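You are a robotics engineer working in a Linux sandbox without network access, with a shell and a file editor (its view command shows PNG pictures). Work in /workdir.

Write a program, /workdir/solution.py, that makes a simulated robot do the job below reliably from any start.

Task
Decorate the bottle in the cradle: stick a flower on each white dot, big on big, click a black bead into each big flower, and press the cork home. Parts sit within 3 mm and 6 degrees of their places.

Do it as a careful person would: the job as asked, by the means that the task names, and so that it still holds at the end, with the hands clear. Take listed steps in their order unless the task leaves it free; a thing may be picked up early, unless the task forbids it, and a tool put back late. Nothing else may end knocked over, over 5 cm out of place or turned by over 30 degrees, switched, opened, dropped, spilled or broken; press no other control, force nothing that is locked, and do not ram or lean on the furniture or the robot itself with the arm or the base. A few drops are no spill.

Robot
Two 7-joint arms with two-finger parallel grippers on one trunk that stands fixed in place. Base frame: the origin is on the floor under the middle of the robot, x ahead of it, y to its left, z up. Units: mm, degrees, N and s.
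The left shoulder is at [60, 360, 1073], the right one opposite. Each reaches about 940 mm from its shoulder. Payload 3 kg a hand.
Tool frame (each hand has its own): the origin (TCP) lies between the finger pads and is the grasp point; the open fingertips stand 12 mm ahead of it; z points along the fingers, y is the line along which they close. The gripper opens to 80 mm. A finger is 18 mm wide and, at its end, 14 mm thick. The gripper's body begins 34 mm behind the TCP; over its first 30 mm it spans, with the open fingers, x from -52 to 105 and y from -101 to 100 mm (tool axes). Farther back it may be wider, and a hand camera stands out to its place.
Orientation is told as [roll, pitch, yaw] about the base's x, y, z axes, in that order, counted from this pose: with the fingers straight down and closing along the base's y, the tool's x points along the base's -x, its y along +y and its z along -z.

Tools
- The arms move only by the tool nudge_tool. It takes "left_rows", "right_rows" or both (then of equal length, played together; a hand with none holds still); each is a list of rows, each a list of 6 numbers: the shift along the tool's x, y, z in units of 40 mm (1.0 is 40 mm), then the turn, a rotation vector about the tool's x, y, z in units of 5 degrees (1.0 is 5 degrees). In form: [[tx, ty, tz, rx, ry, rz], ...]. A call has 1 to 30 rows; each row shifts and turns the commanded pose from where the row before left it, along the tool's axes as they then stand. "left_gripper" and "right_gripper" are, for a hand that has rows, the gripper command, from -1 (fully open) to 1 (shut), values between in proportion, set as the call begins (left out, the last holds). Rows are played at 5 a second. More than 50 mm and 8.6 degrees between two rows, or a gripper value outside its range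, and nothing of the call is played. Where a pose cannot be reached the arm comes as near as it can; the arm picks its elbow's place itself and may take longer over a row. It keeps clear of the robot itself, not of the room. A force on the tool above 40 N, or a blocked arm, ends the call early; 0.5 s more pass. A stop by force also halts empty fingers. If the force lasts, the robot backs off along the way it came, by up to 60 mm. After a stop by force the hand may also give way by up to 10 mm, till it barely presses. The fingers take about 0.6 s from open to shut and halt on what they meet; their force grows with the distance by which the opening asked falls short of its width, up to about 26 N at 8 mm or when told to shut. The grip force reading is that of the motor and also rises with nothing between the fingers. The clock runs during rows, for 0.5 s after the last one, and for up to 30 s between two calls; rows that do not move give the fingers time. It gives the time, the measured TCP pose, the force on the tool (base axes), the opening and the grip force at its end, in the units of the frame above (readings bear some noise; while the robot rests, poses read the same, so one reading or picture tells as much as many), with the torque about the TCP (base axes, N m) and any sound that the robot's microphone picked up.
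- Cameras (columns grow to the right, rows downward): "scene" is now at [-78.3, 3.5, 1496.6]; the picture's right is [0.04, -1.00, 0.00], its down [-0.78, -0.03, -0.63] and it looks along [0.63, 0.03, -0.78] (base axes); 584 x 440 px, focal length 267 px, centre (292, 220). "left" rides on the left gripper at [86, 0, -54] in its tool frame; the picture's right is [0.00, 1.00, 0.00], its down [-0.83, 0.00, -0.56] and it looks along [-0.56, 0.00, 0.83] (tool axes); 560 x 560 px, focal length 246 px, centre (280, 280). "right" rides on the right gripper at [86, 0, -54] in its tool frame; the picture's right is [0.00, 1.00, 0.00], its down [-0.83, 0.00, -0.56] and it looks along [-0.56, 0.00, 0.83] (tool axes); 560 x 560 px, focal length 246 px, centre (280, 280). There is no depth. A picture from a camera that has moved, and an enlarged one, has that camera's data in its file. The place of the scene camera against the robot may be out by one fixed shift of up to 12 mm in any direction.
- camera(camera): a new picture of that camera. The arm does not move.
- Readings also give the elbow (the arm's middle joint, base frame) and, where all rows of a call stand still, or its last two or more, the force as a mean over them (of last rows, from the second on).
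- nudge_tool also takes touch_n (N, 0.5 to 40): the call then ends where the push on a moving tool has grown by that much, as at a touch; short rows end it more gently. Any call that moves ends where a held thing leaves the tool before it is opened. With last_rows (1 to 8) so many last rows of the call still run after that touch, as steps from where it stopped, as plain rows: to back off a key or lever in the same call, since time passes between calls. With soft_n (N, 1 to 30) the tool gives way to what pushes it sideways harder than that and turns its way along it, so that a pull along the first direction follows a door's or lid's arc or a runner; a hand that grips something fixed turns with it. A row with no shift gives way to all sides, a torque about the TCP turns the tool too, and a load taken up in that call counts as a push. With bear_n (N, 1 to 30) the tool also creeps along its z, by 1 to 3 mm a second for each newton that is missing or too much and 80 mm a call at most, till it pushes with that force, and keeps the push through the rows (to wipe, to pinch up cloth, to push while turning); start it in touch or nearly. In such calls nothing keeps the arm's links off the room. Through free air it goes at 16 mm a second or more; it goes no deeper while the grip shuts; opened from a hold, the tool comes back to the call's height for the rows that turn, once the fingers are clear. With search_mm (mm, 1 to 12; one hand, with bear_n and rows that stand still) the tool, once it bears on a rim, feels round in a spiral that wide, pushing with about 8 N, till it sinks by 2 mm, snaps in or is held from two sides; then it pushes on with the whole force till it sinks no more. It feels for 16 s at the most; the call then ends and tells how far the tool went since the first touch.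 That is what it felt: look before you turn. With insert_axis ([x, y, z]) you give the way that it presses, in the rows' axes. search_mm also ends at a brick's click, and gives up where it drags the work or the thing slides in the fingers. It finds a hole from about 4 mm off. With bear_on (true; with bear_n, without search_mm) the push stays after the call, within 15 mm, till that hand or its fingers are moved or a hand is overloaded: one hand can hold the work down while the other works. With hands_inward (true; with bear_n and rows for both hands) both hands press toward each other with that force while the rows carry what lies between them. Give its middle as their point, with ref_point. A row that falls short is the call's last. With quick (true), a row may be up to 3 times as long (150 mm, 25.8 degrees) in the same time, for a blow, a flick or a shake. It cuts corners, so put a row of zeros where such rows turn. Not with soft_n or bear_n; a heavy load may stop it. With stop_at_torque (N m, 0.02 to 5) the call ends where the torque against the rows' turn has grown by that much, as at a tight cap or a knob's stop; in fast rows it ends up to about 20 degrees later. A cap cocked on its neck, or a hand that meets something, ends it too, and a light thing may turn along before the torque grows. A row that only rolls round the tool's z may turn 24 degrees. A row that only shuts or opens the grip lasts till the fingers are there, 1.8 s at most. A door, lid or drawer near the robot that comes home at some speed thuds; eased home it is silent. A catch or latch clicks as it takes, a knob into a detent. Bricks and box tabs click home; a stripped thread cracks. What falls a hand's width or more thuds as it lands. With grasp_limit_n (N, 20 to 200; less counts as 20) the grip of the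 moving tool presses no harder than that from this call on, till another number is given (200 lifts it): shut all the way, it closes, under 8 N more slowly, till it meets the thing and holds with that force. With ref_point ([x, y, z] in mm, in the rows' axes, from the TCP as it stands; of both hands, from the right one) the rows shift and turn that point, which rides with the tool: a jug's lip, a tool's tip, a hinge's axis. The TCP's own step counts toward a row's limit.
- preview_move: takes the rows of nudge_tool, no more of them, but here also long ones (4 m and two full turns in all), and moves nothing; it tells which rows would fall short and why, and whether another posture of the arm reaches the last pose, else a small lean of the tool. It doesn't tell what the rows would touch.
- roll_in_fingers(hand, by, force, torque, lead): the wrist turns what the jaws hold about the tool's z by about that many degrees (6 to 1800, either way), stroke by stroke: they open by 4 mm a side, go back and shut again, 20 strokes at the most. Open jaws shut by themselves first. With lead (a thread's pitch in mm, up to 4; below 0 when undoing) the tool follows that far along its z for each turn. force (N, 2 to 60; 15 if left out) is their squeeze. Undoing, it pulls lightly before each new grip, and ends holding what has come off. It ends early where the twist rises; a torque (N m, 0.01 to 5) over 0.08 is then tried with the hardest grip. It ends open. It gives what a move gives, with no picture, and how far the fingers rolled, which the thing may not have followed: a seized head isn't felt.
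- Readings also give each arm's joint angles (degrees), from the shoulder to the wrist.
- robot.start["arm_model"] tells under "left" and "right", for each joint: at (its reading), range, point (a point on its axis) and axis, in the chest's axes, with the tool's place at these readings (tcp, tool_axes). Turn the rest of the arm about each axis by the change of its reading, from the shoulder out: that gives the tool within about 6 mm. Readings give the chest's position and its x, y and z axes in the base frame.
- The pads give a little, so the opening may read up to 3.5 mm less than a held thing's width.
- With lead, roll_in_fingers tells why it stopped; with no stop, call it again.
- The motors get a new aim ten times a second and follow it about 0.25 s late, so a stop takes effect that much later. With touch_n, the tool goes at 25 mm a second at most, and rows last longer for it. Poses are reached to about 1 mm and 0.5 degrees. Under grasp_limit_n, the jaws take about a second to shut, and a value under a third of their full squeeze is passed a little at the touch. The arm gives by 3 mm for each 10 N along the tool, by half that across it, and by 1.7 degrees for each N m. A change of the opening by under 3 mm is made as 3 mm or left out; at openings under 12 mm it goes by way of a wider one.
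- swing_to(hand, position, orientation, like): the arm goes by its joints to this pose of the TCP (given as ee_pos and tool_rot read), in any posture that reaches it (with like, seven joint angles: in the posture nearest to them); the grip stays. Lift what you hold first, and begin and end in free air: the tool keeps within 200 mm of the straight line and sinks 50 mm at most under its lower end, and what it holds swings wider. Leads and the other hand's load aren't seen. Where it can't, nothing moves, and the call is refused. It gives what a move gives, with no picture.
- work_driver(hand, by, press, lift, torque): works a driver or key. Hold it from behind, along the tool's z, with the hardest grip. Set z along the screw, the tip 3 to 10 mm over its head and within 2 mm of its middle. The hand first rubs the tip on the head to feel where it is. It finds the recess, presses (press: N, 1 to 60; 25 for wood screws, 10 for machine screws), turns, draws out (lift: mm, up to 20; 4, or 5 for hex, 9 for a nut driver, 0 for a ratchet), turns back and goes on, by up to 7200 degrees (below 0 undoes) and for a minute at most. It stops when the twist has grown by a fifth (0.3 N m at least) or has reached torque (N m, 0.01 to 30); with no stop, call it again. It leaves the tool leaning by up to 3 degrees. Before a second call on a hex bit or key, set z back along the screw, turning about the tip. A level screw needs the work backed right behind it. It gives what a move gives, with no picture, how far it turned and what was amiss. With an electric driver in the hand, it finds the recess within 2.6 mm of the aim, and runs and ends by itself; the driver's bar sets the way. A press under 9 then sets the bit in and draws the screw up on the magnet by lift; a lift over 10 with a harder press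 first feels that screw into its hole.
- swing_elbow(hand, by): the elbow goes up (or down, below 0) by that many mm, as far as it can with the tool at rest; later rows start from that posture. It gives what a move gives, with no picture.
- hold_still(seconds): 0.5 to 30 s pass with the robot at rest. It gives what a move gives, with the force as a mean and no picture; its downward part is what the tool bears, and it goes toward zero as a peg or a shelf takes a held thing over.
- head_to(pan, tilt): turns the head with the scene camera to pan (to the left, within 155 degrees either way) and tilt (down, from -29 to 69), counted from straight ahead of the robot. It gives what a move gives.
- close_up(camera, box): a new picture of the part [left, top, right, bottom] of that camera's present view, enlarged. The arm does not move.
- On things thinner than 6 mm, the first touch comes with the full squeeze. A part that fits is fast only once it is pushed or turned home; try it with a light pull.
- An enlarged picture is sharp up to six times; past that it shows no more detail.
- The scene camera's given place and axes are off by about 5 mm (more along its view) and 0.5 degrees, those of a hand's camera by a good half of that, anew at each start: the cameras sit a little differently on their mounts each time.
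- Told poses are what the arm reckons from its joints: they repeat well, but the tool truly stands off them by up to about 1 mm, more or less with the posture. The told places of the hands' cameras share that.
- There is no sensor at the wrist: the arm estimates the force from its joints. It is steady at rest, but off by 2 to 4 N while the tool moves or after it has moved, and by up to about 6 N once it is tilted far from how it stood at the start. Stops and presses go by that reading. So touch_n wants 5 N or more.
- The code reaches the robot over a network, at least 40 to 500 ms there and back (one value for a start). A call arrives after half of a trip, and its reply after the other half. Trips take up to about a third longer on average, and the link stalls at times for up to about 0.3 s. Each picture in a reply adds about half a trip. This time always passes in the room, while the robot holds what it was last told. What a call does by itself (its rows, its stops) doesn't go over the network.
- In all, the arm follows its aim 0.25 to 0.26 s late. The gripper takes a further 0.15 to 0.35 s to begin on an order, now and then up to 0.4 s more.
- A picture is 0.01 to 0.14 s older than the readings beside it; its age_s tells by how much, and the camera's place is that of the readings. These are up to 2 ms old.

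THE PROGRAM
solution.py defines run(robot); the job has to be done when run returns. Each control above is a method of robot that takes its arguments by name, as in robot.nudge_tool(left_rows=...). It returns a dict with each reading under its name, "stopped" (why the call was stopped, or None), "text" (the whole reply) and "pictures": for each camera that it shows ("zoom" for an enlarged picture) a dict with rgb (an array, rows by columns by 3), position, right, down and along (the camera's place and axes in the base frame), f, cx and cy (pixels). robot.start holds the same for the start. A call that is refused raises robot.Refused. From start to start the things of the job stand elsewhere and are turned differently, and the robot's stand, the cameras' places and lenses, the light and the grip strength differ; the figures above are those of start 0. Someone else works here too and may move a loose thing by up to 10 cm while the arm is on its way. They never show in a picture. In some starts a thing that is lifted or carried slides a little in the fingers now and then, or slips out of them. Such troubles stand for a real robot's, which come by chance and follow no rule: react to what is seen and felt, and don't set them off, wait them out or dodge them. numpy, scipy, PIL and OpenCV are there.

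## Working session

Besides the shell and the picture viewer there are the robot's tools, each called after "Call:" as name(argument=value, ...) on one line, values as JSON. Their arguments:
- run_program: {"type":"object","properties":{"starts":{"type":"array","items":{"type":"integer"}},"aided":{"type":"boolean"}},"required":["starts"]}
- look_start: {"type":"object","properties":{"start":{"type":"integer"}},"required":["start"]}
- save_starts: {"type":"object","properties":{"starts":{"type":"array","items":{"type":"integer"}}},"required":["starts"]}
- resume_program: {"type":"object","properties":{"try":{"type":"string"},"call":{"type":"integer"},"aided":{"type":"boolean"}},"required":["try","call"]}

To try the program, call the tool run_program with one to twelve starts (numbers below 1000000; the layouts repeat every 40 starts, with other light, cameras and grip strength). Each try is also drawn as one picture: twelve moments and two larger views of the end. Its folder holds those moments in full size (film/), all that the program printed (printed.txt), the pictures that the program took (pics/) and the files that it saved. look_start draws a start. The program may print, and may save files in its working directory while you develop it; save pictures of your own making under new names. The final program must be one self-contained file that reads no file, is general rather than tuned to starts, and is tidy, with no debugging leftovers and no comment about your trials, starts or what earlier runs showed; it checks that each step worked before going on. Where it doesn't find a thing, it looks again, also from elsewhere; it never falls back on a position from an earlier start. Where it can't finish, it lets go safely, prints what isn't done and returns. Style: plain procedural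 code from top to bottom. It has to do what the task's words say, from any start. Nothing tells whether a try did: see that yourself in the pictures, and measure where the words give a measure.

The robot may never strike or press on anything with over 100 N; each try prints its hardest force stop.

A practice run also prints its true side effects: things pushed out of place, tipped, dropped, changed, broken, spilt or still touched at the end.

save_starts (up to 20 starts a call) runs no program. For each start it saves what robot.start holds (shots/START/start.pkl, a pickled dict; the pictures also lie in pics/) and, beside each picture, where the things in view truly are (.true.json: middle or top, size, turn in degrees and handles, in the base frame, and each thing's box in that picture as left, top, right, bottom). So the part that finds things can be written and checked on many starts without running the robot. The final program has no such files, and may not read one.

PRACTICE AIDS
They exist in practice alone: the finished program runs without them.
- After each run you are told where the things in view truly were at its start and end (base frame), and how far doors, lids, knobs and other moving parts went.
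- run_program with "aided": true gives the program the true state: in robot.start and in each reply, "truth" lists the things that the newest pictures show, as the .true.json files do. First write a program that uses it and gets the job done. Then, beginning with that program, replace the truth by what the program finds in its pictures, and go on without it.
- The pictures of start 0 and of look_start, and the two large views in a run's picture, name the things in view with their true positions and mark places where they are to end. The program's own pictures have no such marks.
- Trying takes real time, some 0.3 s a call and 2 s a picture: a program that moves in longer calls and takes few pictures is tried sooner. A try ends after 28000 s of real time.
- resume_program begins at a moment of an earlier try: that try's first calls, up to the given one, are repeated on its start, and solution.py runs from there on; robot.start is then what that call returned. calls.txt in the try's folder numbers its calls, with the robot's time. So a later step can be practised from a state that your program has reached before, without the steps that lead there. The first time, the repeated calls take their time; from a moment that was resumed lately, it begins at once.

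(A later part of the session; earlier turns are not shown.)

```bash
cd /workdir && sed -n 900,1450p solution.py
```

```text
def silhouette(part, view):
    """Points of a part that lie on its outline in a view, and the outward normals there."""
    points, normals = [], []
    covered = hidden_by_hand(view).astype(np.uint8)
    for piece in SHAPES[part["kind"]][:1 if part.get("sunk") else None]:
        piece = piece @ part["axes"].T + part["centre"]
        flat = pixels_of(view, piece)
        hull = cv2.convexHull(flat.astype(np.float32), returnPoints=False)[:, 0]
        cv2.fillConvexPoly(covered, np.round(8 * flat[hull] - 4).astype(np.int32), 1, shift=3)
        loop = np.r_[hull, hull[0]]
        run = np.r_[0, np.linalg.norm(np.diff(flat[loop], axis=0), axis=1).cumsum()]
        marks = np.arange(0, run[-1], 0.6 * scale_at(view, part["centre"]))
        points.append(np.transpose([np.interp(marks, run, piece[loop, k]) for k in range(3)]))
        rim = pixels_of(view, points[-1])
        normals.append(unit(np.roll(rim, -1, 0) - np.roll(rim, 1, 0))[:, ::-1] * [1, -1])
    points, normals = np.vstack(points), np.vstack(normals)
    covered[[0, -1]] = covered[:, [0, -1]] = 1
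    beside = (pixels_of(view, points) + 3 * normals).astype(int).clip(0, len(covered) - 1)
    free = (covered[beside[:, 1], beside[:, 0]] == 0) & ~screened(points, view["eye"])
    return points[free], normals[free]


def rims(part, view):
    """Points on the round edges of a bead's or cork's head that face a view, and normals there."""
    profile = np.array(HEADS[part["kind"]])
    sides = np.diff(np.vstack([profile[0] * [0, 1], profile, profile[-1] * [0, 1]]), axis=0)
    faces = revolved(unit(sides[:, ::-1] * [1, -1]), 60).reshape(-1, 60, 3) @ part["axes"].T
    points = revolved(profile, 60).reshape(-1, 60, 3) @ part["axes"].T + part["centre"]
    sights = unit(view["eye"] - points)
    facing = np.maximum((faces[:-1] * sights).sum(2), (faces[1:] * sights).sum(2)) > 0.05
    flat = pixels_of(view, points)
    normals = unit(np.roll(flat, -1, 1) - np.roll(flat, 1, 1))[..., ::-1] * [1, -1]
    at = flat.astype(int).clip(0, len(view["rgb"]) - 1)
    free = facing & ~hidden_by_hand(view)[at[..., 1], at[..., 0]]
    return points[free], normals[free]


def edges_near(part, view, reach):
    """For each point of the outline: how far outside it the picture's edge lies, and how clear
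    that edge is; and how the point moves outward with each shift and turn of the part."""
    by_rims = part.get("gripped") and part["kind"] in HEADS
    points, normals = rims(part, view) if by_rims else silhouette(part, view)
    if len(points) < 3:
        return np.zeros(0), np.zeros(0), np.zeros((0, 6))
    offsets = np.arange(-reach - 0.3, reach + 0.31, 0.1)
    across = normals[:, None] * offsets[:, None] * scale_at(view, part["centre"])
    shades = sample(shade_of(view, "rims" if by_rims else FAMILY[part["kind"]]),
                    pixels_of(view, points)[:, None] + across)
    shades = cv2.GaussianBlur(shades, (0, 1), 1.5)
    rises = shades[:, 6:] - shades[:, :-6]
    if by_rims:
        rises = np.linalg.norm(rises, axis=2)
    elif part["kind"] == "bead":
        rises = np.maximum(rises, -0.5 * rises)
    best = (rises * (1 - 0.5 * (offsets[3:-3] / reach) ** 2)).argmax(1)
    clear = np.clip(rises[np.arange(len(best)), best] / 0.3, 0, 1)
    sights = (points - view["eye"]) @ view["axes"]
    slant = -(normals * sights[:, :2]).sum(1) / sights[:, 2]
    outward = np.c_[normals, slant] @ view["axes"].T
    levers = np.radians(np.cross(points - part["centre"], outward))
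    return offsets[3:-3][best], clear, np.c_[outward, levers]


def fit_part(part, views, doubt=(5, 5, 5, 30, 30, 30), axes=np.eye(6),
             reaches=(3, 2.4, 1.8, 1.2, 0.8, 0.6)):
    """Move a part till its outline lies on the edges in the views.

    `doubt` tells how far it may be off along and about the given axes. The result has a
    "match", the share of its outline that is borne out by an edge, and tells if it is "shown".
    """
    basis = axes * doubt
    moved = np.zeros(6)
    for reach in reaches:
        found = [edges_near(part, view, reach) for view in views]
        misses, clear, slopes = [np.concatenate(column) for column in zip(*found)]
        slopes, change = slopes @ basis, np.zeros(6)
        for _ in range(3):
            weights = 3 * clear / (1 + (3 * (misses - slopes @ change) / reach) ** 2) / reach
            change = np.linalg.solve((slopes.T * weights) @ slopes + np.eye(6),
                                     (slopes.T * weights) @ misses - moved)
        moved += change
        step = basis @ change
        part = dict(part, centre=part["centre"] + step[:3], axes=turn(step[3:]) @ part["axes"])
    agreement = clear * np.exp(-((misses - slopes @ change) / 0.25) ** 2)
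    return dict(part, match=agreement.sum() / max(len(agreement), 20), shown=len(agreement) > 25)


# ---------------------------------------------------------------- finding the parts

def ring_of(image, radius, count):
    """The image as it is at points on a ring round each pixel."""
    shifts = np.round(revolved([(radius, 0)], count)[:, :2]).astype(int)
    return [np.roll(image, shift, (0, 1)) for shift in shifts]


def peaks(strength, least, apart):
    """Row, column and strength of the peaks of an image that lie well apart."""
    strength, found = strength.copy(), []
    while strength.max() > least and len(found) < 12:
        row, column = np.unravel_index(strength.argmax(), strength.shape)
        found.append((row, column, strength.max()))
        cv2.circle(strength, (int(column), int(row)), int(apart(strength.max())), 0, -1)
    return found


def sightings(view, middle, half):
    """Rough guesses at the parts that a view shows in a square about a point."""
    steps = np.arange(-half, half + 1.0)
    plan = to_bench(middle) + np.dstack(np.meshgrid(steps, steps, [0]))
    plan[..., 2] = ground_under(plan, [TABLE, BOARD, BOTTLE[1]]) + 5.5
    grid = from_bench(plan)
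    pixels = pixels_of(view, grid)
    bottle = points_of(state["bottle"])
    behind_bottle = filled(view, pixels_of(view, np.vstack([bottle, bottle + UP * 8])))
    seen = (np.isfinite(ground_under(plan, WORK_AREA)) & (gap_beside(plan, DARK_GAP) > 0)
            & ((pixels > 0) & (pixels < len(view["rgb"]))).all(2)
            & ((grid - view["eye"]) @ view["axes"][:, 2] > 0)
            & (sample(hidden_by_hand(view).astype(np.float32), pixels) == 0)
            & ((sample(behind_bottle.astype(np.float32), pixels) == 0) | (plan[..., 2] > 0)))

    def plan_of(image):
        return sample(cv2.GaussianBlur(image, (0, 0), 0.3 * scale_at(view, middle)), pixels)

    def depth_of(mask, gaps):
        disc = cv2.getStructuringElement(cv2.MORPH_ELLIPSE, (gaps, gaps))
        whole = cv2.morphologyEx(np.pad(mask & seen, 9).astype(np.uint8), cv2.MORPH_CLOSE, disc)
        return cv2.GaussianBlur(cv2.distanceTransform(whole, cv2.DIST_L2, 5), (0, 0), 1)[9:-9, 9:-9]

    dark = cv2.morphologyEx(plan_of(shade_of(view, "bead")), cv2.MORPH_OPEN, np.ones((3, 3)))
    inner = np.percentile(ring_of(dark, 2, 4) + ring_of(dark, 4, 8), 70, axis=0)
    contrast = cv2.GaussianBlur(np.percentile(ring_of(dark, 9.5, 16), 30, axis=0) / inner, (0, 0), 1)
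    red, green, blue = colours = np.array([cv2.blur(plan_of(c), (4, 4)) for c in true_colours(view)])
    black = seen & (colours.max(0) < 1.35 * colours.min(0)) & (dark < 2.6)
    brown = (green < 0.8 * red) & (blue < 0.9 * green)
    yellow = plan_of(shade_of(view, "flower")) < 1.4
    found = [("big" if depth > 8 else "small", row, column, depth / 4) for row, column, depth
             in peaks(depth_of(yellow, 9), 3.2, lambda depth: 1.6 * depth + 4)]
    found += [("bead", *peak) for peak in peaks(contrast * black, 1.12, lambda _: 11)]
    found += [("cork", row, column, depth / 6) for row, column, depth
              in peaks(depth_of(brown, 3), 6, lambda _: 40)]
    return [{"kind": kind, "centre": grid[row, column], "axes": np.eye(3), "sure": sure}
            for kind, row, column, sure in found]


def gap_between(a, b):
    return np.linalg.norm((a["centre"] - b["centre"])[:2])


def alike(a, b, within):
    return FAMILY[a["kind"]] == FAMILY[b["kind"]] and gap_between(a, b) < within


def forget(*parts):
    state["loose"] = [other for other in state["loose"] if not any(other is part for part in parts)]


def look_over(hand, point, half, distance):
    """Look down at a square of the bench and note the loose parts in it."""
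    if face(hand, point, distance):
        for part in sightings(close_up(hand, point, 1.15 * half), point, half):
            same = [known for known in state["loose"] + fitted()
                    if alike(part, known, max(10, radius_of(known)))]
            if all(known["sure"] < part["sure"] for known in same):
                forget(*same)
                state["loose"].append(part)


def nearest_hand(point):
    return min(state["hands"], key=lambda hand: np.linalg.norm(point - SHOULDERS[hand]))


def survey(rows, half, distance):
    """Look over the bench afresh, square by square."""
    state["loose"] = []
    points = [from_bench([u, v, BOARD_TOP])
              for u in np.arange(-350 + half, 500, 1.3 * half) for v in rows]
    for hand in state["hands"]:
        for point in points:
            if nearest_hand(point) == hand:
                look_over(hand, point, half, distance)


def relief(flower, view):
    """How deeply the face that the view shows is grooved: the glued underside is smooth."""
    height = 4.4 * np.sign((view["eye"] - flower["centre"]) @ flower["axes"][:, 2])
    rings = revolved([(share * radius_of(flower), height) for share in (0.35, 0.45, 0.55)], 72)
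    pixels = pixels_of(view, rings @ flower["axes"].T + flower["centre"]).reshape(3, 72, 2)
    shades = sample(np.log(smooth_colours(view, 1.5).sum(0) + 1), pixels)
    return np.abs(np.fft.rfft(shades)[:, 5:21:5]).mean() / 36


def right_way_up(hand, flower, views):
    """The flower with its axis pointing out of its grooved face."""
    def slant(view):
        return 90 - abs(90 - angle_between(view["eye"] - flower["centre"], flower["axes"][:, 2]))

    for side in (1, -1):
        sight = side * flower["axes"][:, 2]
        if min(map(slant, views)) > 50 and face(hand, flower["centre"], 170, [sight]):
            views = views + [close_up(hand, flower["centre"], 26)]
            flower = fit_part(flower, views)
    view = min(views, key=slant)
    top_shows = (view["eye"] - flower["centre"]) @ flower["axes"][:, 2] > 0
    if slant(view) < 60 and top_shows != (relief(flower, view) > 0.007):
        flower = fit_part(dict(flower, axes=flower["axes"] @ turn([180, 0, 0])), views)
    return flower


def best_fit(kinds, centre, views):
    """The part, of these kinds and however it lies about a point, that best matches the views."""
    guesses = []
    for kind in kinds:
        if FAMILY[kind] == "flower":
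            lies = [(0, 0, spin) for spin in (0, 24, 48)]
            lies += [(way, tilt, spin)
                     for tilt in (40, 90) for way in range(0, 360, 60) for spin in (0, 36)]
        else:
            lies = [(way, tilt, 0) for tilt in (90, 135) for way in range(0, 360, 30)]
            lies += [(0, 0, 0), (0, 180, 0)]
        guesses += [{"kind": kind, "centre": centre, "axes": axes}
                    for axes in Rotation.from_euler("ZXZ", lies, degrees=True).as_matrix()]
    wide = 6 if kinds == ["cork"] else 3
    fits = [fit_part(guess, views, reaches=(wide, wide, 2, 1)) for guess in guesses]
    fits = [fit_part(fit, views, reaches=(1.6, 1.2, 0.8, 0.6))
            for fit in sorted(fits, key=lambda fit: -fit["match"])[:6]]
    return max(fits, key=lambda fit: fit["match"])


def meeting_point(views, points):
    """Where the sight lines from the views through the points come closest together."""
    sights = [unit(point - view["eye"]) for view, point in zip(views, points)]
    flats = [np.eye(3) - np.outer(sight, sight) for sight in sights] + [0.02 * np.eye(3)]
    pulls = [flat @ point for flat, point in zip(flats, points + points[:1])]
    return np.linalg.solve(sum(flats), sum(pulls))


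def rested(part):
    """The part, set level and on the ground under it where it nearly is so already."""
    axis, tilt = part["axes"][:, 2], tilt_of(part)
    even = 90 * round(tilt / 90)
    if abs(tilt - even) < 8:
        part = dict(part, axes=turn(unit(np.cross(UP, axis)) * (even - tilt)) @ part["axes"])
    lowest = to_bench(points_of(part))[:, 2].min()
    gap = ground_under(to_bench(part["centre"]), GROUND) - lowest
    return dict(part, centre=part["centre"] + UP * (0.6 * gap if abs(gap) < 3 else 0))


def inspect(part):
    """Look closely, from two sides, at what was sighted, and note how it truly lies."""
    hand = nearest_hand(part["centre"])
    spot, views, centres = part, [], []
    for aside in (0, 35):
        if face(hand, spot["centre"], 165, [view["axes"][:, 2] for view in views] or [-UP], aside):
            views.append(close_up(hand, spot["centre"], 40 if part["kind"] == "cork" else 28))
            near = [other for other in sightings(views[-1], spot["centre"], 40)
                    if alike(other, spot, 18) and not any(alike(other, done, 7) for done in fitted())]
            if not near and not centres:
                break
            spot = min(near, key=lambda other: gap_between(other, spot), default=spot)
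            centres.append(spot["centre"])
    forget(part)
    if len(centres) < 2:
        return None
    kinds = [kind for kind in FAMILY if FAMILY[kind] == FAMILY[part["kind"]]]
    centre = meeting_point(views, centres)
    ground = from_bench(UP * ground_under(to_bench(centre), [TABLE, BOARD]))[2]
    height = max(centre[2], ground + 0.4 * thickness_of(part))
    part = best_fit(kinds, on_level(views[0], pixels_of(views[0], centre), height), views)
    if part["match"] < 0.48 or any(alike(part, done, 7) for done in fitted()):
        return None
    if FAMILY[part["kind"]] == "flower":
        part = right_way_up(hand, part, views)
    forget(*[other for other in state["loose"] if alike(other, part, 12)])
    state["loose"].append(dict(rested(part), sure=9))
    return state["loose"][-1]


def neighbours_of(part):
    """The loose parts that lie close by a part, nearest first, freshly measured."""
    def near():
        return [other for other in state["loose"]
                if other is not part and gap_between(other, part) < 60]

    forget(*near())
    look_over(nearest_hand(part["centre"]), part["centre"], 70, 165)
    measured = [inspect(other) for other in near() if other["sure"] > SURE]
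    return sorted(filter(None, measured), key=lambda other: gap_between(other, part))


def find(kind, near):
    """A loose part of this kind, freshly measured; the bench is searched again if need be.

    Things that could not be gripped are passed over, till it is clear that there are no others.
    """
    def doubt(part):
        return (np.linalg.norm(part["centre"] - near) + 1000 * (part["kind"] != kind)
                + 20000 * max(0, SURE - part["sure"]))

    for search in [None, ([-40], 150, 330), ([-115, 70], 100, 230), ([-150, -30, 90], 85, 200)]:
        if search:
            survey(*search)
        for _ in range(7):
            hopes = [part for part in state["loose"] if FAMILY[part["kind"]] == FAMILY[kind]
                     and (part["kind"] == kind or "match" not in part)
                     and not any(alike(part, other, 25) for other in state["passed over"])]
            if not hopes:
                break
            rough = min(hopes, key=doubt)
            part = inspect(rough)
            if part and part["kind"] == kind:
                return part
            if not part and rough["sure"] > SURE:
                look_over(nearest_hand(rough["centre"]), rough["centre"], 125, 280)
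                forget(*[other for other in state["loose"] if alike(other, rough, 4)])
    state["passed over"] = []
    raise Trouble(f"no loose {NAMES[kind]} was found")


# ---------------------------------------------------------------- planning

def in_hand(part, pose):
    """A part of the room in the frame of the tool."""
    axes = axes_of(pose)
    return dict(part, centre=(part["centre"] - pose[:3]) @ axes, axes=axes.T @ part["axes"])


def in_room(held, pose):
    axes = axes_of(pose)
    return dict(held, centre=pose[:3] + axes @ held["centre"], axes=axes @ held["axes"])


def width_of(held):
    return np.ptp(points_of(held)[:, 1])


def shortfall(kind, centres, axes):
    """How far short of its seat a held part must stay to keep the fingertips off the work."""
    corners = block([-PAD_HALF_WIDTH, PAD_HALF_WIDTH], [0], [FINGERTIP, -6], 0)[:, :3]
    ahead = (centres * axes).sum(-1) - (axes @ corners.T).min(-1)
    return np.maximum(0, ahead - SHOULDER[kind] + 0.7)


def wound(poses):
    """The poses at each winding of the wrist, and for each the row that it came from."""
    poses = np.c_[poses[:, :5], (poses[:, 5] + 180) % 360 - 180]
    every = np.vstack([poses + [0, 0, 0, 0, 0, turns * 360] for turns in (0, -1, 1)])
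    keep = np.abs(every[:, 5]) < 275
    return every[keep], np.tile(np.arange(len(poses)), 3)[keep]


def pose_costs(hand, poses, openings, columns):
    """What speaks against each pose: nearness of obstacles, strain, and the way there."""
    costs = np.full(len(poses), np.inf)
    for opening in np.unique(openings):
        rows = np.flatnonzero(np.broadcast_to(openings, len(poses)) == opening)
        rows = rows[clearance(poses[rows], opening, columns) > 0.2]
        if len(rows):
            gaps = clearance(shifted(poses[rows], 4 * UP), opening, columns)
            costs[rows] = 3 * np.exp(-gaps / 2)
    free = np.isfinite(costs)
    if free.any():
        costs[free] += strain(hand, poses[free]) + effort(hand, poses[free]) / 4
    return costs


def grips(hand, part, to_fit):
    """Poses in which the fingers would hold the part, with an opening and a cost for each.

    A grip `to_fit` has to be square to the part and to leave its lower end free.
    """
    kind, axis = part["kind"], part["axes"][:, 2]
    across = part["axes"][:, 0] if abs(axis[2]) > 0.98 else np.cross(UP, axis)
    first = np.degrees(np.arctan2(across[1], across[0])) - 90
    rolls = (0, -10, 10, -20, 20, -30, 30) if kind == "cork" else (0,)
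    angles = np.array([[0, 0, 0, roll, pitch, first + yaw] for roll in rolls
                       for pitch in range(-35, 51, 5) for yaw in range(0, 360, 9)])
    skew = np.degrees(np.arcsin(np.abs(axes_of(angles)[:, :, 1] @ axis).clip(0, 1)))
    keep = skew < (10 if to_fit else 91 if kind == "bead" else 35)
    angles, skew = angles[keep], skew[keep]
    axes = axes_of(angles)
    spans = np.einsum("pi,ni->np", points_of(part) - part["centre"], axes[:, :, 1])
    widths = np.ptp(spans, axis=1)
    openings = np.ceil(widths / 2) * 2 + 5
    middles = part["centre"] + axes[:, :, 1] * (spans.max(1) + spans.min(1))[:, None] / 2
    forward = unit(np.cross(axes[:, :, 1], UP))
    columns = [column for column in obstacles(part)
               if gap_beside(to_bench(part["centre"]), column) < 60]
    tips = np.array([np.vstack([fingertips(opening), fingertips(width - 1)])[:, :3]
                     for opening, width in zip(openings, widths)]) @ axes.transpose(0, 2, 1)
    lying = np.einsum("nij,i->nj", axes, axis)
    patch = block(*[size * np.array([-1, 0, 1]) for size in CONTACT[kind]], [0], 0)[:, :2]
    patch = (patch[:, :1] * lying[:, None, ::2]
             + patch[:, 1:] * unit(lying[:, None, 2::-2] * [1, -1] + 1e-9))
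    best, poses = np.full(len(angles), np.inf), angles.copy()
    for offset in np.arange(-7.5, 8, 1.5):
        places = middles - axes[:, :, 2] * (2 if kind == "cork" else 5) + forward * offset
        points = to_bench(places[:, None] + tips)
        least = (ground_under(points, columns, 1.2) + 0.7 - points[..., 2]).max(1).clip(0)
        for lift in (0, 0.7, 1.5, 2.5):
            lifted = places + np.outer(least + lift, UP)
            centres = np.einsum("nij,ni->nj", axes, part["centre"] - lifted)
            touches = centres[:, None, ::2] + patch
            margins = np.minimum(PAD_HALF_WIDTH - np.abs(touches[..., 0]), FINGERTIP - touches[..., 1])
            hold = np.clip(margins / 3 + 0.5, 0, 1).mean(1)
            short = shortfall(kind, centres, lying) * to_fit
            costs = 6 * (1 - hold) + 0.02 * np.abs(centres[:, 0]) + 0.6 * short + 0.05 * lift
            costs[(hold < 0.4) | (short > MAY_STOP_SHORT[kind] - 0.05)] = np.inf
            poses[costs < best, :3] = lifted[costs < best]
            best = np.minimum(best, costs)
    best += np.minimum(skew, 25) / 6 + np.abs(angles[:, 3]) / 15 + np.abs(angles[:, 4]) / 60
    if FAMILY[kind] == "flower":
        best += 1.5 * (widths - widths.min()) / (0.045 * widths.min())
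    poses, rows = wound(poses[np.isfinite(best)])
    best, openings = best[np.isfinite(best)][rows], openings[np.isfinite(best)][rows]
    for side, pose in state["tried"]:
        apart = np.abs(poses - pose)
        best += (side == hand) * (0.7 + 1.5 * (apart[:, 4] < 8) + 1.5 * (apart.max(1) < 25))
    return poses, openings, best + pose_costs(hand, poses, openings, obstacles(part))


def poses_about(centre, axis, point, pointing):
    """Poses, all round an axis of the room, that lay a point and a line of the tool on it."""
    first = Rotation.align_vectors([axis], [pointing])[0].as_matrix()
    axes = turn(np.outer(np.arange(0, 360, 6), axis)) @ first
    poses = np.c_[centre - axes @ point, angles_of(axes)]
    return wound(poses[(np.abs(poses[:, 3]) < 45) & (np.abs(poses[:, 4]) < 83)])[0]


def lookouts(poses, outward):
    """For each seated pose, one close by from which the camera sees the held part and its seat."""
    aside = np.cross(axes_of(poses)[:, :, 1], UP) * (22 + 0.4 * (poses[:, 4:5] - 30).clip(0))
    shifts = 22 * outward + (aside if outward[2] > 0.5 else 10 * outward + 6 * UP)
    return np.c_[poses[:, :3] + shifts, poses[:, 3:]]


def seatings(hand, held, seat, but=None, slack=0.8):
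    """Poses in which the held part would sit in its seat, with a cost for each."""
    kind, pointing = held["kind"], unit(held["axes"][:, 2] * [1, 0, 1])
    short = shortfall(kind, held["centre"], pointing)
    outward = seat["axes"][:, 2]
    place = seat["centre"] + outward * (SHOULDER[kind] + short)
    poses = poses_about(place, outward, held["centre"], pointing)
    costs = pose_costs(hand, shifted(poses, slack * outward), width_of(held) + 4, obstacles(but))
    free = np.isfinite(costs)
    if free.any():
        costs[free] += strain(hand, lookouts(poses[free], outward))
    return poses, costs + np.abs(poses[:, 3]) / 15


def free_spot(hand, but):
    """A spot on the board with room for a part and for the hand that is to take it up again."""
    columns = [column for column in obstacles(but) if column not in (TABLE, BOARD, SHEET)]
    spots = block(np.arange(-180, 281, 20), np.arange(-100, 41, 20), [BOARD_TOP], 0)[:, :3]
    spots[:, 2] = ground_under(spots, GROUND)
    room = np.min([gap_beside(spots, column) for column in columns], 0)
    room = np.minimum(room, 25 + np.abs(gap_beside(spots, SHEET)))
    spots = from_bench(spots)
    x, y, _ = (spots - SHOULDERS[hand]).T
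    regrips = np.c_[spots + 13 * UP, 0 * x, 0 * x - 10, np.degrees(np.arctan2(y, x))]
    cramped = clearance(regrips, 17, columns) < 5
    used = sum(np.linalg.norm(spots - pose[:3], axis=1) < 40 for _, pose in state["tried"])
    reaches = {side: np.linalg.norm(spots - SHOULDERS[side], axis=1) for side in HANDS}
    unhandy = np.abs(reaches[hand] - 680) / 2 + (np.maximum(*reaches.values()) - 780).clip(0)
    return spots[np.argmax(6 * room.clip(max=50) - unhandy - 150 * cramped - 40 * used)]


def layings(hand, held, but=None):
    """Poses that would lay the held part on a free spot of the board, ready for a better grip."""
    spot = free_spot(hand, but)
    poses = np.array([pose_with(spot, held["centre"], 0, pitch, yaw)
                      for pitch in range(-35, 51, 5) for yaw in range(-260, 261, 20)])
    bottoms = carried(poses, points_of(held))[..., 2].min(1)
    lowest = np.minimum(bottoms, carried(poses, fingertips(30)[:, :3])[..., 2].min(1))
    poses[:, 2] += spot[2] + 0.8 - lowest
    axes = axes_of(poses) @ held["axes"][:, 2]
    tilts = angle_between(axes, UP)
    if FAMILY[held["kind"]] == "flower":
        costs = np.where(tilts < 35, tilts / 15, 6 + np.abs(tilts - 88) / 8)
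    else:
        way = -state["bench"]["axes"][:, 0] if held["kind"] == "cork" else SHOULDERS[hand] - spot
        costs = np.abs(tilts - 90) / 10 + angle_between(axes * [1, 1, 0] + 1e-9, way * [1, 1, 0]) / 40
    costs += (bottoms - lowest) / 3
    rows = cheapest(costs, 150)
    return poses[rows], costs[rows] + pose_costs(hand, poses[rows], width_of(held) + 8, obstacles(but))


def touchings(hand, point, direction, columns):
    """Poses in which the shut fingertips would bear on a point, best first, each with its tip."""
    found = []
    for lean in (0, -15, 15, -30, 30, -40, 45, 60, 75, -60, -75):
        pointing = turn([0, lean, 0]) @ UP
        tip = np.array([PAD_HALF_WIDTH * np.sign(lean), 0, FINGERTIP])
        poses = poses_about(point - direction, direction, tip, pointing)
        if len(poses):
            costs = pose_costs(hand, poses, 0, columns) + abs(lean) / 30 + np.abs(poses[:, 3]) / 15
            costs += (2 * (lean != 0) + 0.8 * (lean > 20)) * abs(direction[2])
            found += [(costs[k], poses[k], tip) for k in cheapest(costs, 8)]
    return [found[k][1:] for k in cheapest([way[0] for way in found], 20)]


def plans(part, seat):
    """Ways to pick a part up, best first: to fit it in a seat or, with none, to lay it down anew."""
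    found = []
    for hand in seat["hands"] if seat else state["hands"]:
        poses, openings, costs = grips(hand, part, seat is not None)
        onward = {}
        for k in cheapest(costs, 300):
            if len(found) > 5 and costs[k] > sorted(plan["cost"] for plan in found)[5]:
                break
            held = in_hand(part, poses[k])
            lean = round(np.degrees(np.arctan2(*held["axes"][::2, 2])) / 5)
            if lean not in onward:
                ends = seatings(hand, held, seat, part) if seat else layings(hand, held, part)
                onward[lean] = ends[1].min(initial=np.inf)
            if np.isfinite(onward[lean]):
                found.append({"hand": hand, "pose": poses[k], "opening": openings[k],
                              "cost": costs[k] + onward[lean]})
    return sorted(found, key=lambda plan: plan["cost"])


# ---------------------------------------------------------------- handling

def creep(hand, pose, touch):
    """Move slowly to a pose. Tells whether something was touched on the way."""
    stopped = go(hand, [pose], step=1.5, touch_n=touch)
    if stopped and "as much as was asked" not in stopped:
        raise Trouble(f"the {hand} arm was stopped: {stopped}")
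    return bool(stopped)


def rise(hand, height=25):
    """Lift the hand straight up."""
    move(hand, [shifted(state[hand]["pose"], UP * height)], step=12)


def let_go(hand, wider=7):
    """Open the fingers a little, leave the part where it is, and lift the hand off it."""
    arm = state[hand]
    arm["held"] = None
    set_opening(hand, arm["opening"] + wider)
    rise(hand)


def check_grip(hand):
    held = state[hand]["held"]
    if state[hand]["opening"] < 0.6 * thickness_of(held) + 2:
        state[hand]["held"] = None
        raise Trouble(f"the {NAMES[held['kind']]} is not between the fingers")
```

```bash
cd /workdir && sed -n 1450,2030p solution.py
```

```text
def pick(part, plan):
    """Take a part as planned. Tells whether the hand could get there."""
    hand, pose = plan["hand"], plan["pose"]
    make_room_for(hand)
    if not travel(hand, shifted(pose, UP * 30), plan["opening"] + 8, [pose]):
        return False
    seen = fit_part(part, [close_up(hand, part["centre"], 32)], (3, 3, 0.5, 1, 1, 3))
    forget(part)
    state["tried"].append((hand, pose))
    state["last seen"] = part["centre"]
    if not seen["shown"]:
        seen = part
    elif seen["match"] < 0.4 * part["match"]:
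        raise Trouble(f"the {NAMES[part['kind']]} is no longer where it was")
    pose = shifted(pose, seen["centre"] - part["centre"])
    move(hand, [shifted(pose, UP * 14)], opening=plan["opening"])
    move(hand, [shifted(pose, UP * 6)], step=4)
    if creep(hand, pose, 7) and state[hand]["pose"][2] > pose[2] + 2:
        raise Trouble(f"the fingers did not get round the {NAMES[part['kind']]}")
    held = in_hand(seen, state[hand]["pose"])
    play(hand, [STILL] * 6, opening=0)
    state[hand]["held"] = dict(held, centre=held["centre"] * [1, 0, 1])
    check_grip(hand)
    rise(hand)
    check_grip(hand)
    return True


def lay_down(hand):
    """Lay the held part on a free spot of the board."""
    make_room_for(hand)
    held = state[hand]["held"]
    poses, costs = layings(hand, held)
    for k in cheapest(costs, 12):
        if travel(hand, shifted(poses[k], UP * 20), then=[poses[k]]):
            check_grip(hand)
            move(hand, [shifted(poses[k], UP * 6)], step=5)
            creep(hand, poses[k], 6)
            laid = in_room(held, state[hand]["pose"])
            state["last seen"] = laid["centre"]
            let_go(hand)
            state["loose"].append({"kind": held["kind"], "centre": laid["centre"],
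                                   "axes": laid["axes"], "sure": 2})
            return state["loose"][-1]
    raise Trouble(f"there is no way to lay the {NAMES[held['kind']]} down")


def lay_anew(part):
    """Pick a part up anyhow and lay it on a free spot. Gives it there, or None."""
    for plan in plans(part, None)[:8]:
        if pick(part, plan):
            return lay_down(plan["hand"])
    return None


def fetch(seat, stands=()):
    """Get a part into a grip from which it fits a seat, or else a stand. Gives hand and place.

    A part that sits badly in the seat is taken up again. Where there is no such grip, the part
    is laid down anew, or else what lies in the way.
    """
    kind, near, stray = seat["kind"], seat["centre"], seat["part"]
    seat["part"] = None
    state["loose"] += [stray] if stray else []
    for _ in range(6):
        part, stray = stray or find(kind, near), None
        neighbours = neighbours_of(part)
        for place in [seat, *stands]:
            for plan in plans(part, place)[:6]:
                if pick(part, plan):
                    return plan["hand"], place
        laid = lay_anew(part)
        if not laid and not any(lay_anew(other) for other in neighbours):
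            state["passed over"].append(part)
            raise Trouble(f"the {NAMES[kind]} cannot be gripped where it lies")
        near = (laid or part)["centre"]
    raise Trouble(f"the {NAMES[kind]} would not lie well for a grip")


def held_as_seen(held, view):
    """How a view shows the held part to sit between the pads, which keep it square to them."""
    tool, closing = axes_of(view["pose"]), np.array([0, 1, 0])
    pointing = unit(held["axes"][:, 2] * [1, 0, 1])
    square = Rotation.align_vectors([pointing], [held["axes"][:, 2]])[0].as_matrix() @ held["axes"]
    sight = unit(held["centre"] * [1, 0, 1] - CAMERA_PLACE)
    axes = block_diag(*[tool @ np.c_[np.cross(closing, line), closing, line]
                        for line in (sight, pointing)])
    # A bead or the cork may pivot between the pads; a flower may roll, but it hardly tips.
    tips, spins, doubt = ([0, -15, 15], [0], 3) if held["kind"] in HEADS else ([0], [0, -20, 20], 1.5)
    fits = []
    for slide, tip, spin, _ in block([0, -2.5, 2.5], tips, spins, 0):
        guess = dict(held, centre=held["centre"] + slide * np.cross(closing, sight), gripped=True,
                     axes=turn(closing * tip) @ turn(pointing * spin) @ square)
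        fits.append(fit_part(in_room(guess, view["pose"]), [view], (2, 0.3, 0.08, 0.3, doubt, 10),
                             axes, (2, 1.6, 1.2, 0.8, 0.6)))
    scores = [fit["match"] - 0.004 * angle_between(fit["axes"][:, 2], tool @ pointing) for fit in fits]
    return dict(fits[np.argmax(scores)], gripped=False)


def look_at_held(hand):
    """Measure again how the held part sits between the pads."""
    arm = state[hand]
    check_grip(hand)
    held = arm["held"]
    size = np.ptp(points_of(held), axis=0).max()
    view = close_up(hand, in_room(held, arm["pose"])["centre"], 4 + 0.8 * size)
    seen = held_as_seen(held, view)
    if seen["match"] < 0.3:
        raise Trouble(f"the {NAMES[held['kind']]} does not sit well in the fingers")
    arm["held"] = in_hand(seen, arm["pose"])


def seated(hand, seat, like):
    """The pose, nearest in its angles to a given one, that has the held part in its seat."""
    held, outward = state[hand]["held"], seat["axes"][:, 2]
    pointing = unit(held["axes"][:, 2] * [1, 0, 1])
    tool = axes_of(like)
    tool = Rotation.align_vectors([outward], [tool @ pointing])[0].as_matrix() @ tool
    angles = angles_of(tool)
    angles[2] += 360 * round((like[5] - angles[2]) / 360)
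    height = SHOULDER[held["kind"]] + shortfall(held["kind"], held["centre"], pointing)
    return pose_with(seat["centre"] + outward * height, held["centre"], *angles)


def bring(hand, seat):
    """Carry the held part to where the camera sees it and its seat. Gives the seated pose."""
    poses, costs = seatings(hand, state[hand]["held"], seat, slack=2)
    outward = seat["axes"][:, 2]
    for k in cheapest(costs, 15):
        way_in = [shifted(poses[k], outward * 22), poses[k]]
        if travel(hand, lookouts(poses[[k]], outward)[0], then=way_in):
            look_at_held(hand)
            return poses[k]
    raise Trouble(f"the {hand} hand cannot bring the {NAMES[seat['kind']]} to its place")


def lead_for(hand, direction):
    """The way to send the hand so that its arm, giving as it does, pushes in a direction."""
    pose = state[hand]["pose"]
    inward, fingers = unit((SHOULDERS[hand] - pose[:3]) * [1, 1, 0]), axes_of(pose)[:, 2]
    return direction - direction[2] * (SAG * inward - LENGTHWISE * fingers[2] * fingers * [1, 1, 0])


def bear(hand, direction, force, travel_limit):
    """Move along a line, step by step, till the hand pushes with a force or something snaps.

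    The hand gives way to side forces. Tells by how much the arm then falls short of its aim.
    """
    arm = state[hand]
    axes, start, snapped = axes_of(arm["pose"]), arm["pose"][:3], state["snapped"]
    aim = start
    for _ in range(25):
        felt = arm["force"] - arm["idle force"]
        missing = force + felt @ direction
        if abs(missing) < 2 or abs((arm["pose"][:3] - start) @ direction) > travel_limit:
            break
        aside = np.clip((felt - direction * (felt @ direction)) / 12, -0.6, 0.6)
        step = lead_for(hand, direction) * np.clip(missing / 2.8, -4, 3) + aside
        aim = aim + step
        if play(hand, [[*(step @ axes / 80), 0, 0, 0]] * 2 + [STILL] * 2):
            return np.zeros(3)
        if state["snapped"] != snapped:
            break
    return aim - arm["pose"][:3]


def press(hand, point, direction, force, seconds, but, slope=0):
    """Press on a point with the shut fingertips, which dip toward the side of the slope.

    Gives how far past the point they came, or None if the hand cannot get there.
    """
    arm = state[hand]
    for pose, tip in touchings(hand, point, unit(direction - slope), obstacles(but)):
        if travel(hand, shifted(pose, -14 * direction), 0, [pose]):
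            push = unit(direction + slope / 2)
            lead = lead_for(hand, push)
            move(hand, [shifted(pose, -9 * lead), shifted(pose, -4 * lead)], step=3)
            arm["idle force"] = arm["force"]
            give = bear(hand, push, force, 22)
            note(state["robot"].hold_still(seconds=seconds))
            reached = arm["pose"][:3]
            # Easing off just as the arm has given keeps the fingertips from dragging the part.
            eased = shifted(arm["pose"], -give)
            move(hand, [eased, shifted(eased, -9 * lead)], step=3)
            move(hand, [shifted(pose, -14 * direction)], step=8)
            return (reached + axes_of(pose) @ tip - point) @ direction
    return None


def brace(hand):
    """Stand the shut fingers just behind the end stop of the cradle, so the board cannot slide."""
    along = state["bench"]["axes"][:, 0]
    for pose, _ in touchings(hand, from_bench([END_STOP[1] + 2, 0, -8]), -along, obstacles()):
        behind = shifted(pose, 8 * along)
        if travel(hand, shifted(behind, 15 * UP), 0, [behind, pose]):
            move(hand, [behind], step=4)
            creep(hand, pose, 6)
            return
    raise Trouble(f"the {hand} hand cannot reach the end stop of the cradle")


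# ---------------------------------------------------------------- the steps of the job

def inward_of(seat):
    """The level way from a seat to the bottle's middle line; nothing for a seat near that line."""
    across = state["bottle"]["axes"][:, 1]
    aside = (seat["centre"] - state["bottle"]["centre"]) @ across
    return -across * np.sign(aside) * (abs(aside) > 15)


def presses_flat(hand, seat):
    """Whether a hand reaches far enough to press on a seat with the flat of its fingertips."""
    poses = poses_about(seat["centre"] + 12 * UP, unit(-UP - DIP * inward_of(seat)), FINGERTIP * UP, UP)
    return np.isfinite(strain(hand, poses)).any()


def dot_in(view, seat):
    """The middle of a seat's dot as a view shows it."""
    red = smooth_colours(view)[0]
    dot, radius, seen = find_circle(view, red, seat["centre"], seat["radius"], 4, on_paint)
    if seen < 0.75 or abs(radius - seat["radius"]) > 1:
        raise Trouble("the dot is not where it was")
    return np.r_[dot[:2], seat["centre"][2]]


def astray(seat):
    """Whether a flower lies so far off its dot that it has to be taken up again."""
    limit = 2.9 if seat["far"] else 2.2
    return FAMILY[seat["kind"]] == "flower" and gap_between(seat["part"], seat) > limit


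def overhangs(seat):
    """Whether a flower lies too far out on the rounded edge to stick under a leaning finger."""
    return seat["far"] and (seat["part"]["centre"] - seat["centre"]) @ inward_of(seat) < 1.1


def set_flower(seat):
    """Lay a flower on its dot, a little toward the flat of the bottle."""
    hand, _ = fetch(seat)
    arm = state[hand]
    pose = bring(hand, seat)
    dot = dot_in(close_up(hand, seat["centre"], 20), seat)
    place = dot + (1.9 if seat["far"] else 0.7) * inward_of(seat)
    pose = seated(hand, dict(seat, centre=place), pose)
    aim = place + UP * SHOULDER[seat["kind"]]
    for lift in (8, 8, 0):
        move(hand, [shifted(pose, UP * 20), shifted(pose, UP * 9)], step=8)
        move(hand, [shifted(pose, UP * 4)], step=3)
        creep(hand, shifted(pose, -4 * UP), 6)
        check_grip(hand)
        if arm["pose"][2] > pose[2] + 2.3:
            raise Trouble("the flower did not get down to its dot")
        flower = in_room(arm["held"], arm["pose"])
        flower["centre"][2] = aim[2]
        view = close_up(hand, aim, 20)
        flower = fit_part(flower, [view], (2, 2, 0.1, 1, 1, 5))
        miss = (flower["centre"] - aim) * [1, 1, 0]
        if flower["match"] < 0.35:
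            raise Trouble("the flower does not lie flat on its dot")
        if np.linalg.norm(miss) < 1 or not lift:
            break
        pose = shifted(pose, (arm["pose"][:3] - pose[:3]) * [1, 1, 0] - miss)
        rise(hand, lift)
    let_go(hand)
    state["last seen"] = aim
    flower = fit_part(flower, [close_up(hand, aim, 22)], (3, 3, 0.1, 1, 1, 10))
    if flower["match"] > 0.45:
        seat.update(part=dict(flower, centre=flower["centre"] + seat["centre"] - dot), lie=None)
        if bead_in(seat):
            bead_in(seat)["centre"][:2] = seat["part"]["centre"][:2]
    if not seat["part"] or astray(seat):
        raise Trouble("the flower did not stay on the middle of its dot")


def settle(seat, home):
    """Note whether a part is home. The snap of a bead may loosen its flower, which is pressed again."""
    seat["home"] = home
    if home and "under" in seat:
        seat["under"].update(home=False, tries=0)


def stand_bead(hand, seat):
    """Stand the held bead in the hole of a big flower."""
    arm = state[hand]
    for _ in range(3):
        pose = bring(hand, seat)
        view = close_up(hand, seat["centre"], 20)
        flower = fit_part(seat["under"]["part"], [view], (3, 3, 0.1, 0.5, 0.5, 5))
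        top = flower["centre"] + UP * SHOULDER["big"]
        hole, radius, seen = find_circle(view, -smooth_colours(view)[1], top, 2.8, 1.2)
        if seen < 0.6 or abs(radius - 2.8) > 0.7:
            raise Trouble("the hole of the flower is not where it was")
        pose = seated(hand, dict(seat, centre=hole), pose)
        move(hand, [shifted(pose, UP * 22), shifted(pose, UP * 13)], step=8)
        move(hand, [shifted(pose, UP * 7)], step=3)
        creep(hand, pose, 6)
        check_grip(hand)
        bead = in_room(arm["held"], arm["pose"])
        height = bead["centre"][2] - SHOULDER["bead"] - hole[2]
        if height < 4.7 or state["snapped"]:
            let_go(hand)
            middle = seat["under"]["part"]["centre"] + UP * (SHOULDER["big"] + SHOULDER["bead"] + 1)
            seat["part"] = dict(bead, centre=middle, axes=np.eye(3), sunk=True)
            settle(seat, state["snapped"])
            return
        rise(hand, 15)
    raise Trouble("the stem of the bead did not find the hole")


def set_bead(seat):
    """Get a bead into the hole of a big flower.

    Where no grip on a lying bead gets there, the bead is first stood in another flower and then
    taken from above.
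    """
    free = [other for other in state["seats"]
            if "under" in other and other["under"]["home"] and not other["part"]]
    for other in free:
        other["centre"] = top_of(other["under"]["part"])
    hand, place = fetch(seat, [other for other in free if other is not seat])
    stand_bead(hand, place)
    if place is not seat and not place["home"]:
        seat["part"], place["part"] = place["part"], None
        stand_bead(*fetch(seat))


def find_neck(hand, pose, outward):
    """Start the held cork in the neck, feeling round the seated pose where it meets the rim."""
    arm = state[hand]
    ways = np.array([[0, 0, 1], [0, 0, -1], [0, 1, 0], [0, -1, 0]]) @ state["bench"]["axes"].T
    move(hand, [shifted(pose, outward * 24)], step=3)
    for aside in [np.zeros(3), *1.5 * ways, *3 * ways]:
        move(hand, [shifted(pose, aside + outward * 19)], step=3)
        arm["idle force"] = arm["force"]
        creep(hand, shifted(pose, aside + outward * 7), 10)
        if (arm["pose"] - pose)[:3] @ outward < 11:
            return
    move(hand, [shifted(pose, outward * 24)], step=5)
    raise Trouble("the cork did not find the neck")


def set_cork(seat):
    """Put the cork into the neck and push it in, while the other hand backs the cradle."""
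    hand, _ = fetch(seat)
    arm, outward = state[hand], seat["axes"][:, 2]
    pose = bring(hand, seat)
    brace(other_hand(hand))
    look_at_held(hand)
    find_neck(hand, seated(hand, seat, pose), outward)
    bear(hand, -outward, 30, 30)
    bear(hand, -outward, 11, 15)
    cork = in_room(arm["held"], arm["pose"])
    seat["part"] = dict(cork, centre=seat["centre"] + outward * SHOULDER["cork"], sunk=True)
    let_go(hand, 14)
    seat["home"] = state["snapped"]


def bead_in(seat):
    return next((other["part"] for other in state["seats"] if other.get("under") is seat), None)


def press_flower(hand, seat):
    """Press a flower onto its dot. At the rounded edge of the bottle, press on its inner side."""
    part, inward = bead_in(seat) or seat["part"], inward_of(seat)
    inset, force, slope = (4, 15, 0) if seat["far"] else (3.5, 20, DIP * inward)
    point = top_of(part) + inset * inward * (part is seat["part"])
    depth = press(hand, point, -UP, force, 3, part, slope)
    if depth is None:
        return False
    seat["home"] = abs(depth) < 4
    return True


def press_home(hand, seat):
    """Press a bead or the cork till it snaps in, or has shown that it goes no deeper."""
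    part, outward = dict(seat["part"], axes=seat["axes"]), seat["axes"][:, 2]
    if part["kind"] == "cork":
        brace(other_hand(hand))
    seat["presses"] += 1
    force = 30 if seat["presses"] < 2 else 34
    depth = press(hand, top_of(part), -outward, force, 0.5, seat["part"], 0.1 * inward_of(seat))
    if depth is None:
        return False
    settle(seat, state["snapped"] or (seat["presses"] > 2 and depth > -1.5))
    return True


def with_either_hand(step, seat):
    """Do a step with the hand that reaches well and is at work or, failing that, with the other."""
    hands = sorted(seat["hands"], key=lambda side: (side not in seat["flat"], side != state["busy"]))
    for hand in hands:
        make_room_for(hand)
        if step(hand, seat):
            return
    raise Trouble(f"no hand can reach the {NAMES[seat['kind']]} in its place")


# ---------------------------------------------------------------- the job

def look_down():
    """A view of the bottle from above, and the bottle as its outline shows it."""
    hands = sorted(state["hands"], key=lambda side: side != state["busy"])
    for _ in range(2):
        middle = state["bottle"]["centre"]
        if any(face(hand, middle + UP * BOTTLE_TOP, 230) for hand in hands):
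            view = close_up(state["busy"], middle, 150)
            fits = [fit_shape(state["bottle"], [outline_of(view, patch)], (50, 50, 0.01))
                    for patch in blue_patches(view, 3000)[:2]]
            bottle = min(fits, key=lambda fit: fit["misfit"], default=None)
            if bottle and bottle["misfit"] < 2:
                return view, bottle
        park(state["busy"])
        rough = find_bottle()
        follow(dict(rough, centre=np.r_[rough["centre"][:2], middle[2]]))
    raise Trouble("the bottle was lost from sight")


def check_seat(seat, view):
    """See whether a seat's part is still there and as it should be. What has slid is not stuck."""
    hand, doubt = state["busy"], (3, 3, 0.1, 0.5, 0.5, 5)
    part = fit_part(seat["part"], [view], doubt)
    if part["match"] < 0.4 and face(hand, seat["centre"], 165):
        part = fit_part(seat["part"], [close_up(hand, seat["centre"], 30)], doubt)
    seat["part"] = part
    lie = ((part["centre"] - seat["centre"]) @ state["bottle"]["axes"])[:2]
    if part["match"] < 0.3:
        print(f"a {NAMES[seat['kind']]} has left its place")
        seat.update(part=None, home=False)
        look_over(hand, seat["centre"], 125, 280)
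    elif seat["kind"] == "cork":
        seat["home"] &= -lie[0] < SHOULDER["cork"] + 2.2
    elif seat["kind"] != "bead":
        slid = seat["lie"] is not None and np.linalg.norm(lie - seat["lie"]) > 0.7
        seat.update(lie=lie, home=seat["home"] and not slid and not astray(seat))


def check_work():
    """Look at the bottle from above: where it lies now, and which parts are in place."""
    view, bottle = look_down()
    follow(bottle)
    follow(by_its_paint(bottle, view))
    bottle = state["bottle"]
    turned = angle_between(bottle["axes"][:, 0], state["bench"]["axes"][:, 0]) > 5
    if turned or gap_between(bottle, state["bench"]) > 4:
        shift = (bottle["centre"] - state["bench"]["centre"]) * [1, 1, 0]
        axes = (bottle if turned else state["bench"])["axes"]
        for arm in [state[hand] for hand in state["hands"]]:
            arm["bench"] = dict(bottle, centre=arm["bench"]["centre"] + shift, axes=axes)
        state["bench"] = state[state["busy"]]["bench"]
    for seat in state["seats"]:
        if seat["part"] and seat.get("under", seat)["part"]:
            check_seat(seat, view)


def attempt(step, *things):
    """Do a step. Tells whether it worked out, and prints what went wrong if not."""
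    try:
        step(*things)
    except (Trouble, state["robot"].Refused, ValueError, IndexError, cv2.error) as trouble:
        print(trouble)
        return False
    return True


def put_aside(hand):
    check_grip(hand)
    rise(hand)
    lay_down(hand)


def free_hand(hand):
    """Lay down what a hand still holds, and lift it off the work."""
    arm = state[hand]
    if arm["held"]:
        attempt(put_aside, hand)
    if arm["held"]:
        creep(hand, shifted(arm["pose"], -UP * 150), 6)
        state["last seen"] = arm["pose"][:3]
        let_go(hand)
    elif to_bench(arm["pose"][:3])[2] < 60:
        go(hand, [shifted(arm["pose"], UP * 30)], step=10)


def free_hands():
    for hand in sorted(HANDS, key=lambda side: bool(state[side]["held"])):
        attempt(free_hand, hand)


def list_seats():
    """The places that take a part, in the order of the job; the flowers from the neck on."""
    hands = state["hands"]
    dots = []
    for dot in [dot for hand in hands for dot in state[hand]["dots"]]:
        if all(gap_between(dot, other) > 15 for other in dots):
            dots.append(dot)
    flowers = [{"kind": "big" if dot["radius"] > 8.5 else "small", "radius": dot["radius"],
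                "centre": from_bench(dot["centre"]), "axes": np.eye(3), "hands": hands}
               for dot in sorted(dots, key=lambda dot: dot["centre"][0])]
    beads = [{"kind": "bead", "under": seat, "centre": seat["centre"] + UP * 2 * SHOULDER["big"],
              "axes": np.eye(3), "hands": hands} for seat in flowers if seat["kind"] == "big"]
    beads.sort(key=lambda seat: -to_bench(seat["centre"])[1])
    cork = {"kind": "cork", "hands": [nearest_hand(from_bench([MOUTH - 300, 0, 0]))],
            "centre": from_bench([MOUTH, 0, 0]), "axes": state["bench"]["axes"] @ turn([0, -90, 0])}
    seats = flowers + beads + [cork]
    for seat in seats:
        flat = [hand for hand in seat["hands"] if presses_flat(hand, seat)]
        far = seat["kind"] == "small" and inward_of(seat).any() and not flat
        seat.update(part=None, home=False, lie=None, tries=0, presses=0, tried=[], flat=flat, far=far)
    return seats


def prepare():
    """Find the bottle, calibrate the hands' cameras on it, note its paint, look over the bench."""
    for hand in HANDS:
        park(hand)
    state["bench"] = state["bottle"] = find_bottle()
    state["hands"] = [hand for hand in HANDS if calibrate(hand) or calibrate(hand)]
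    if not state["hands"]:
        raise Trouble("the bottle could not be measured")
    state["seats"] = list_seats()
    view, bottle = look_down()
    follow(bottle)
    state["paint"] = paint_plan(view, bottle)[0]
    for seat in state["seats"]:
        if FAMILY[seat["kind"]] == "flower":
            with suppress(Trouble):
                seat["centre"] = dot_in(view, seat)
    survey([-40], 150, 330)


def next_seat():
    for seat in state["seats"]:
        if not seat["home"] and seat["tries"] < 12 and seat.get("under", {"home": True})["home"]:
            return seat
    return None


def fill(seat):
    """The next step for a seat: put a part into it, or press the part that is in it."""
    family = FAMILY[seat["kind"]]
    seat["tries"] += 1
    state.update({"tried": seat["tried"], "snapped": False, "last seen": None})
    if not seat["part"] or astray(seat) or overhangs(seat):
        seat["presses"] = 0
        {"flower": set_flower, "bead": set_bead, "cork": set_cork}[family](seat)
    else:
        with_either_hand(press_flower if family == "flower" else press_home, seat)


def run(robot):
    state.clear()
    state.update({"robot": robot, "loose": [], "passed over": [], "seats": [], "snapped": False})
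    for hand in HANDS:
        state[hand] = {"pose": np.zeros(6), "mount": np.zeros(9), "held": None}
    note(robot.start)

    ready = attempt(prepare) or attempt(prepare)
    while ready and (seat := next_seat()):
        worked = attempt(fill, seat)
        free_hands()
        if not worked or shoulder_twist(state["busy"]) > 100:
            attempt(park, state["busy"])
        attempt(check_work)
        if not worked and state["last seen"] is not None:
            attempt(look_over, nearest_hand(state["last seen"]), state["last seen"], 125, 280)
    for hand in HANDS:
        attempt(park, hand)

    undone = [NAMES[seat["kind"]] for seat in state["seats"] if not seat["home"]]
    if not ready:
        print("Not done: nothing was put on the bottle.")
    elif undone:
        print("Not done: " + ", ".join(undone) + ".")
    else:
        print("Done: every part is in its place.")
```

```bash
cd /workdir && cp -r src src_v12 && cp solution.py final_v3.py && md5sum solution.py
```

```text
27a3cba293806050db4c6d034c414404  solution.py
```

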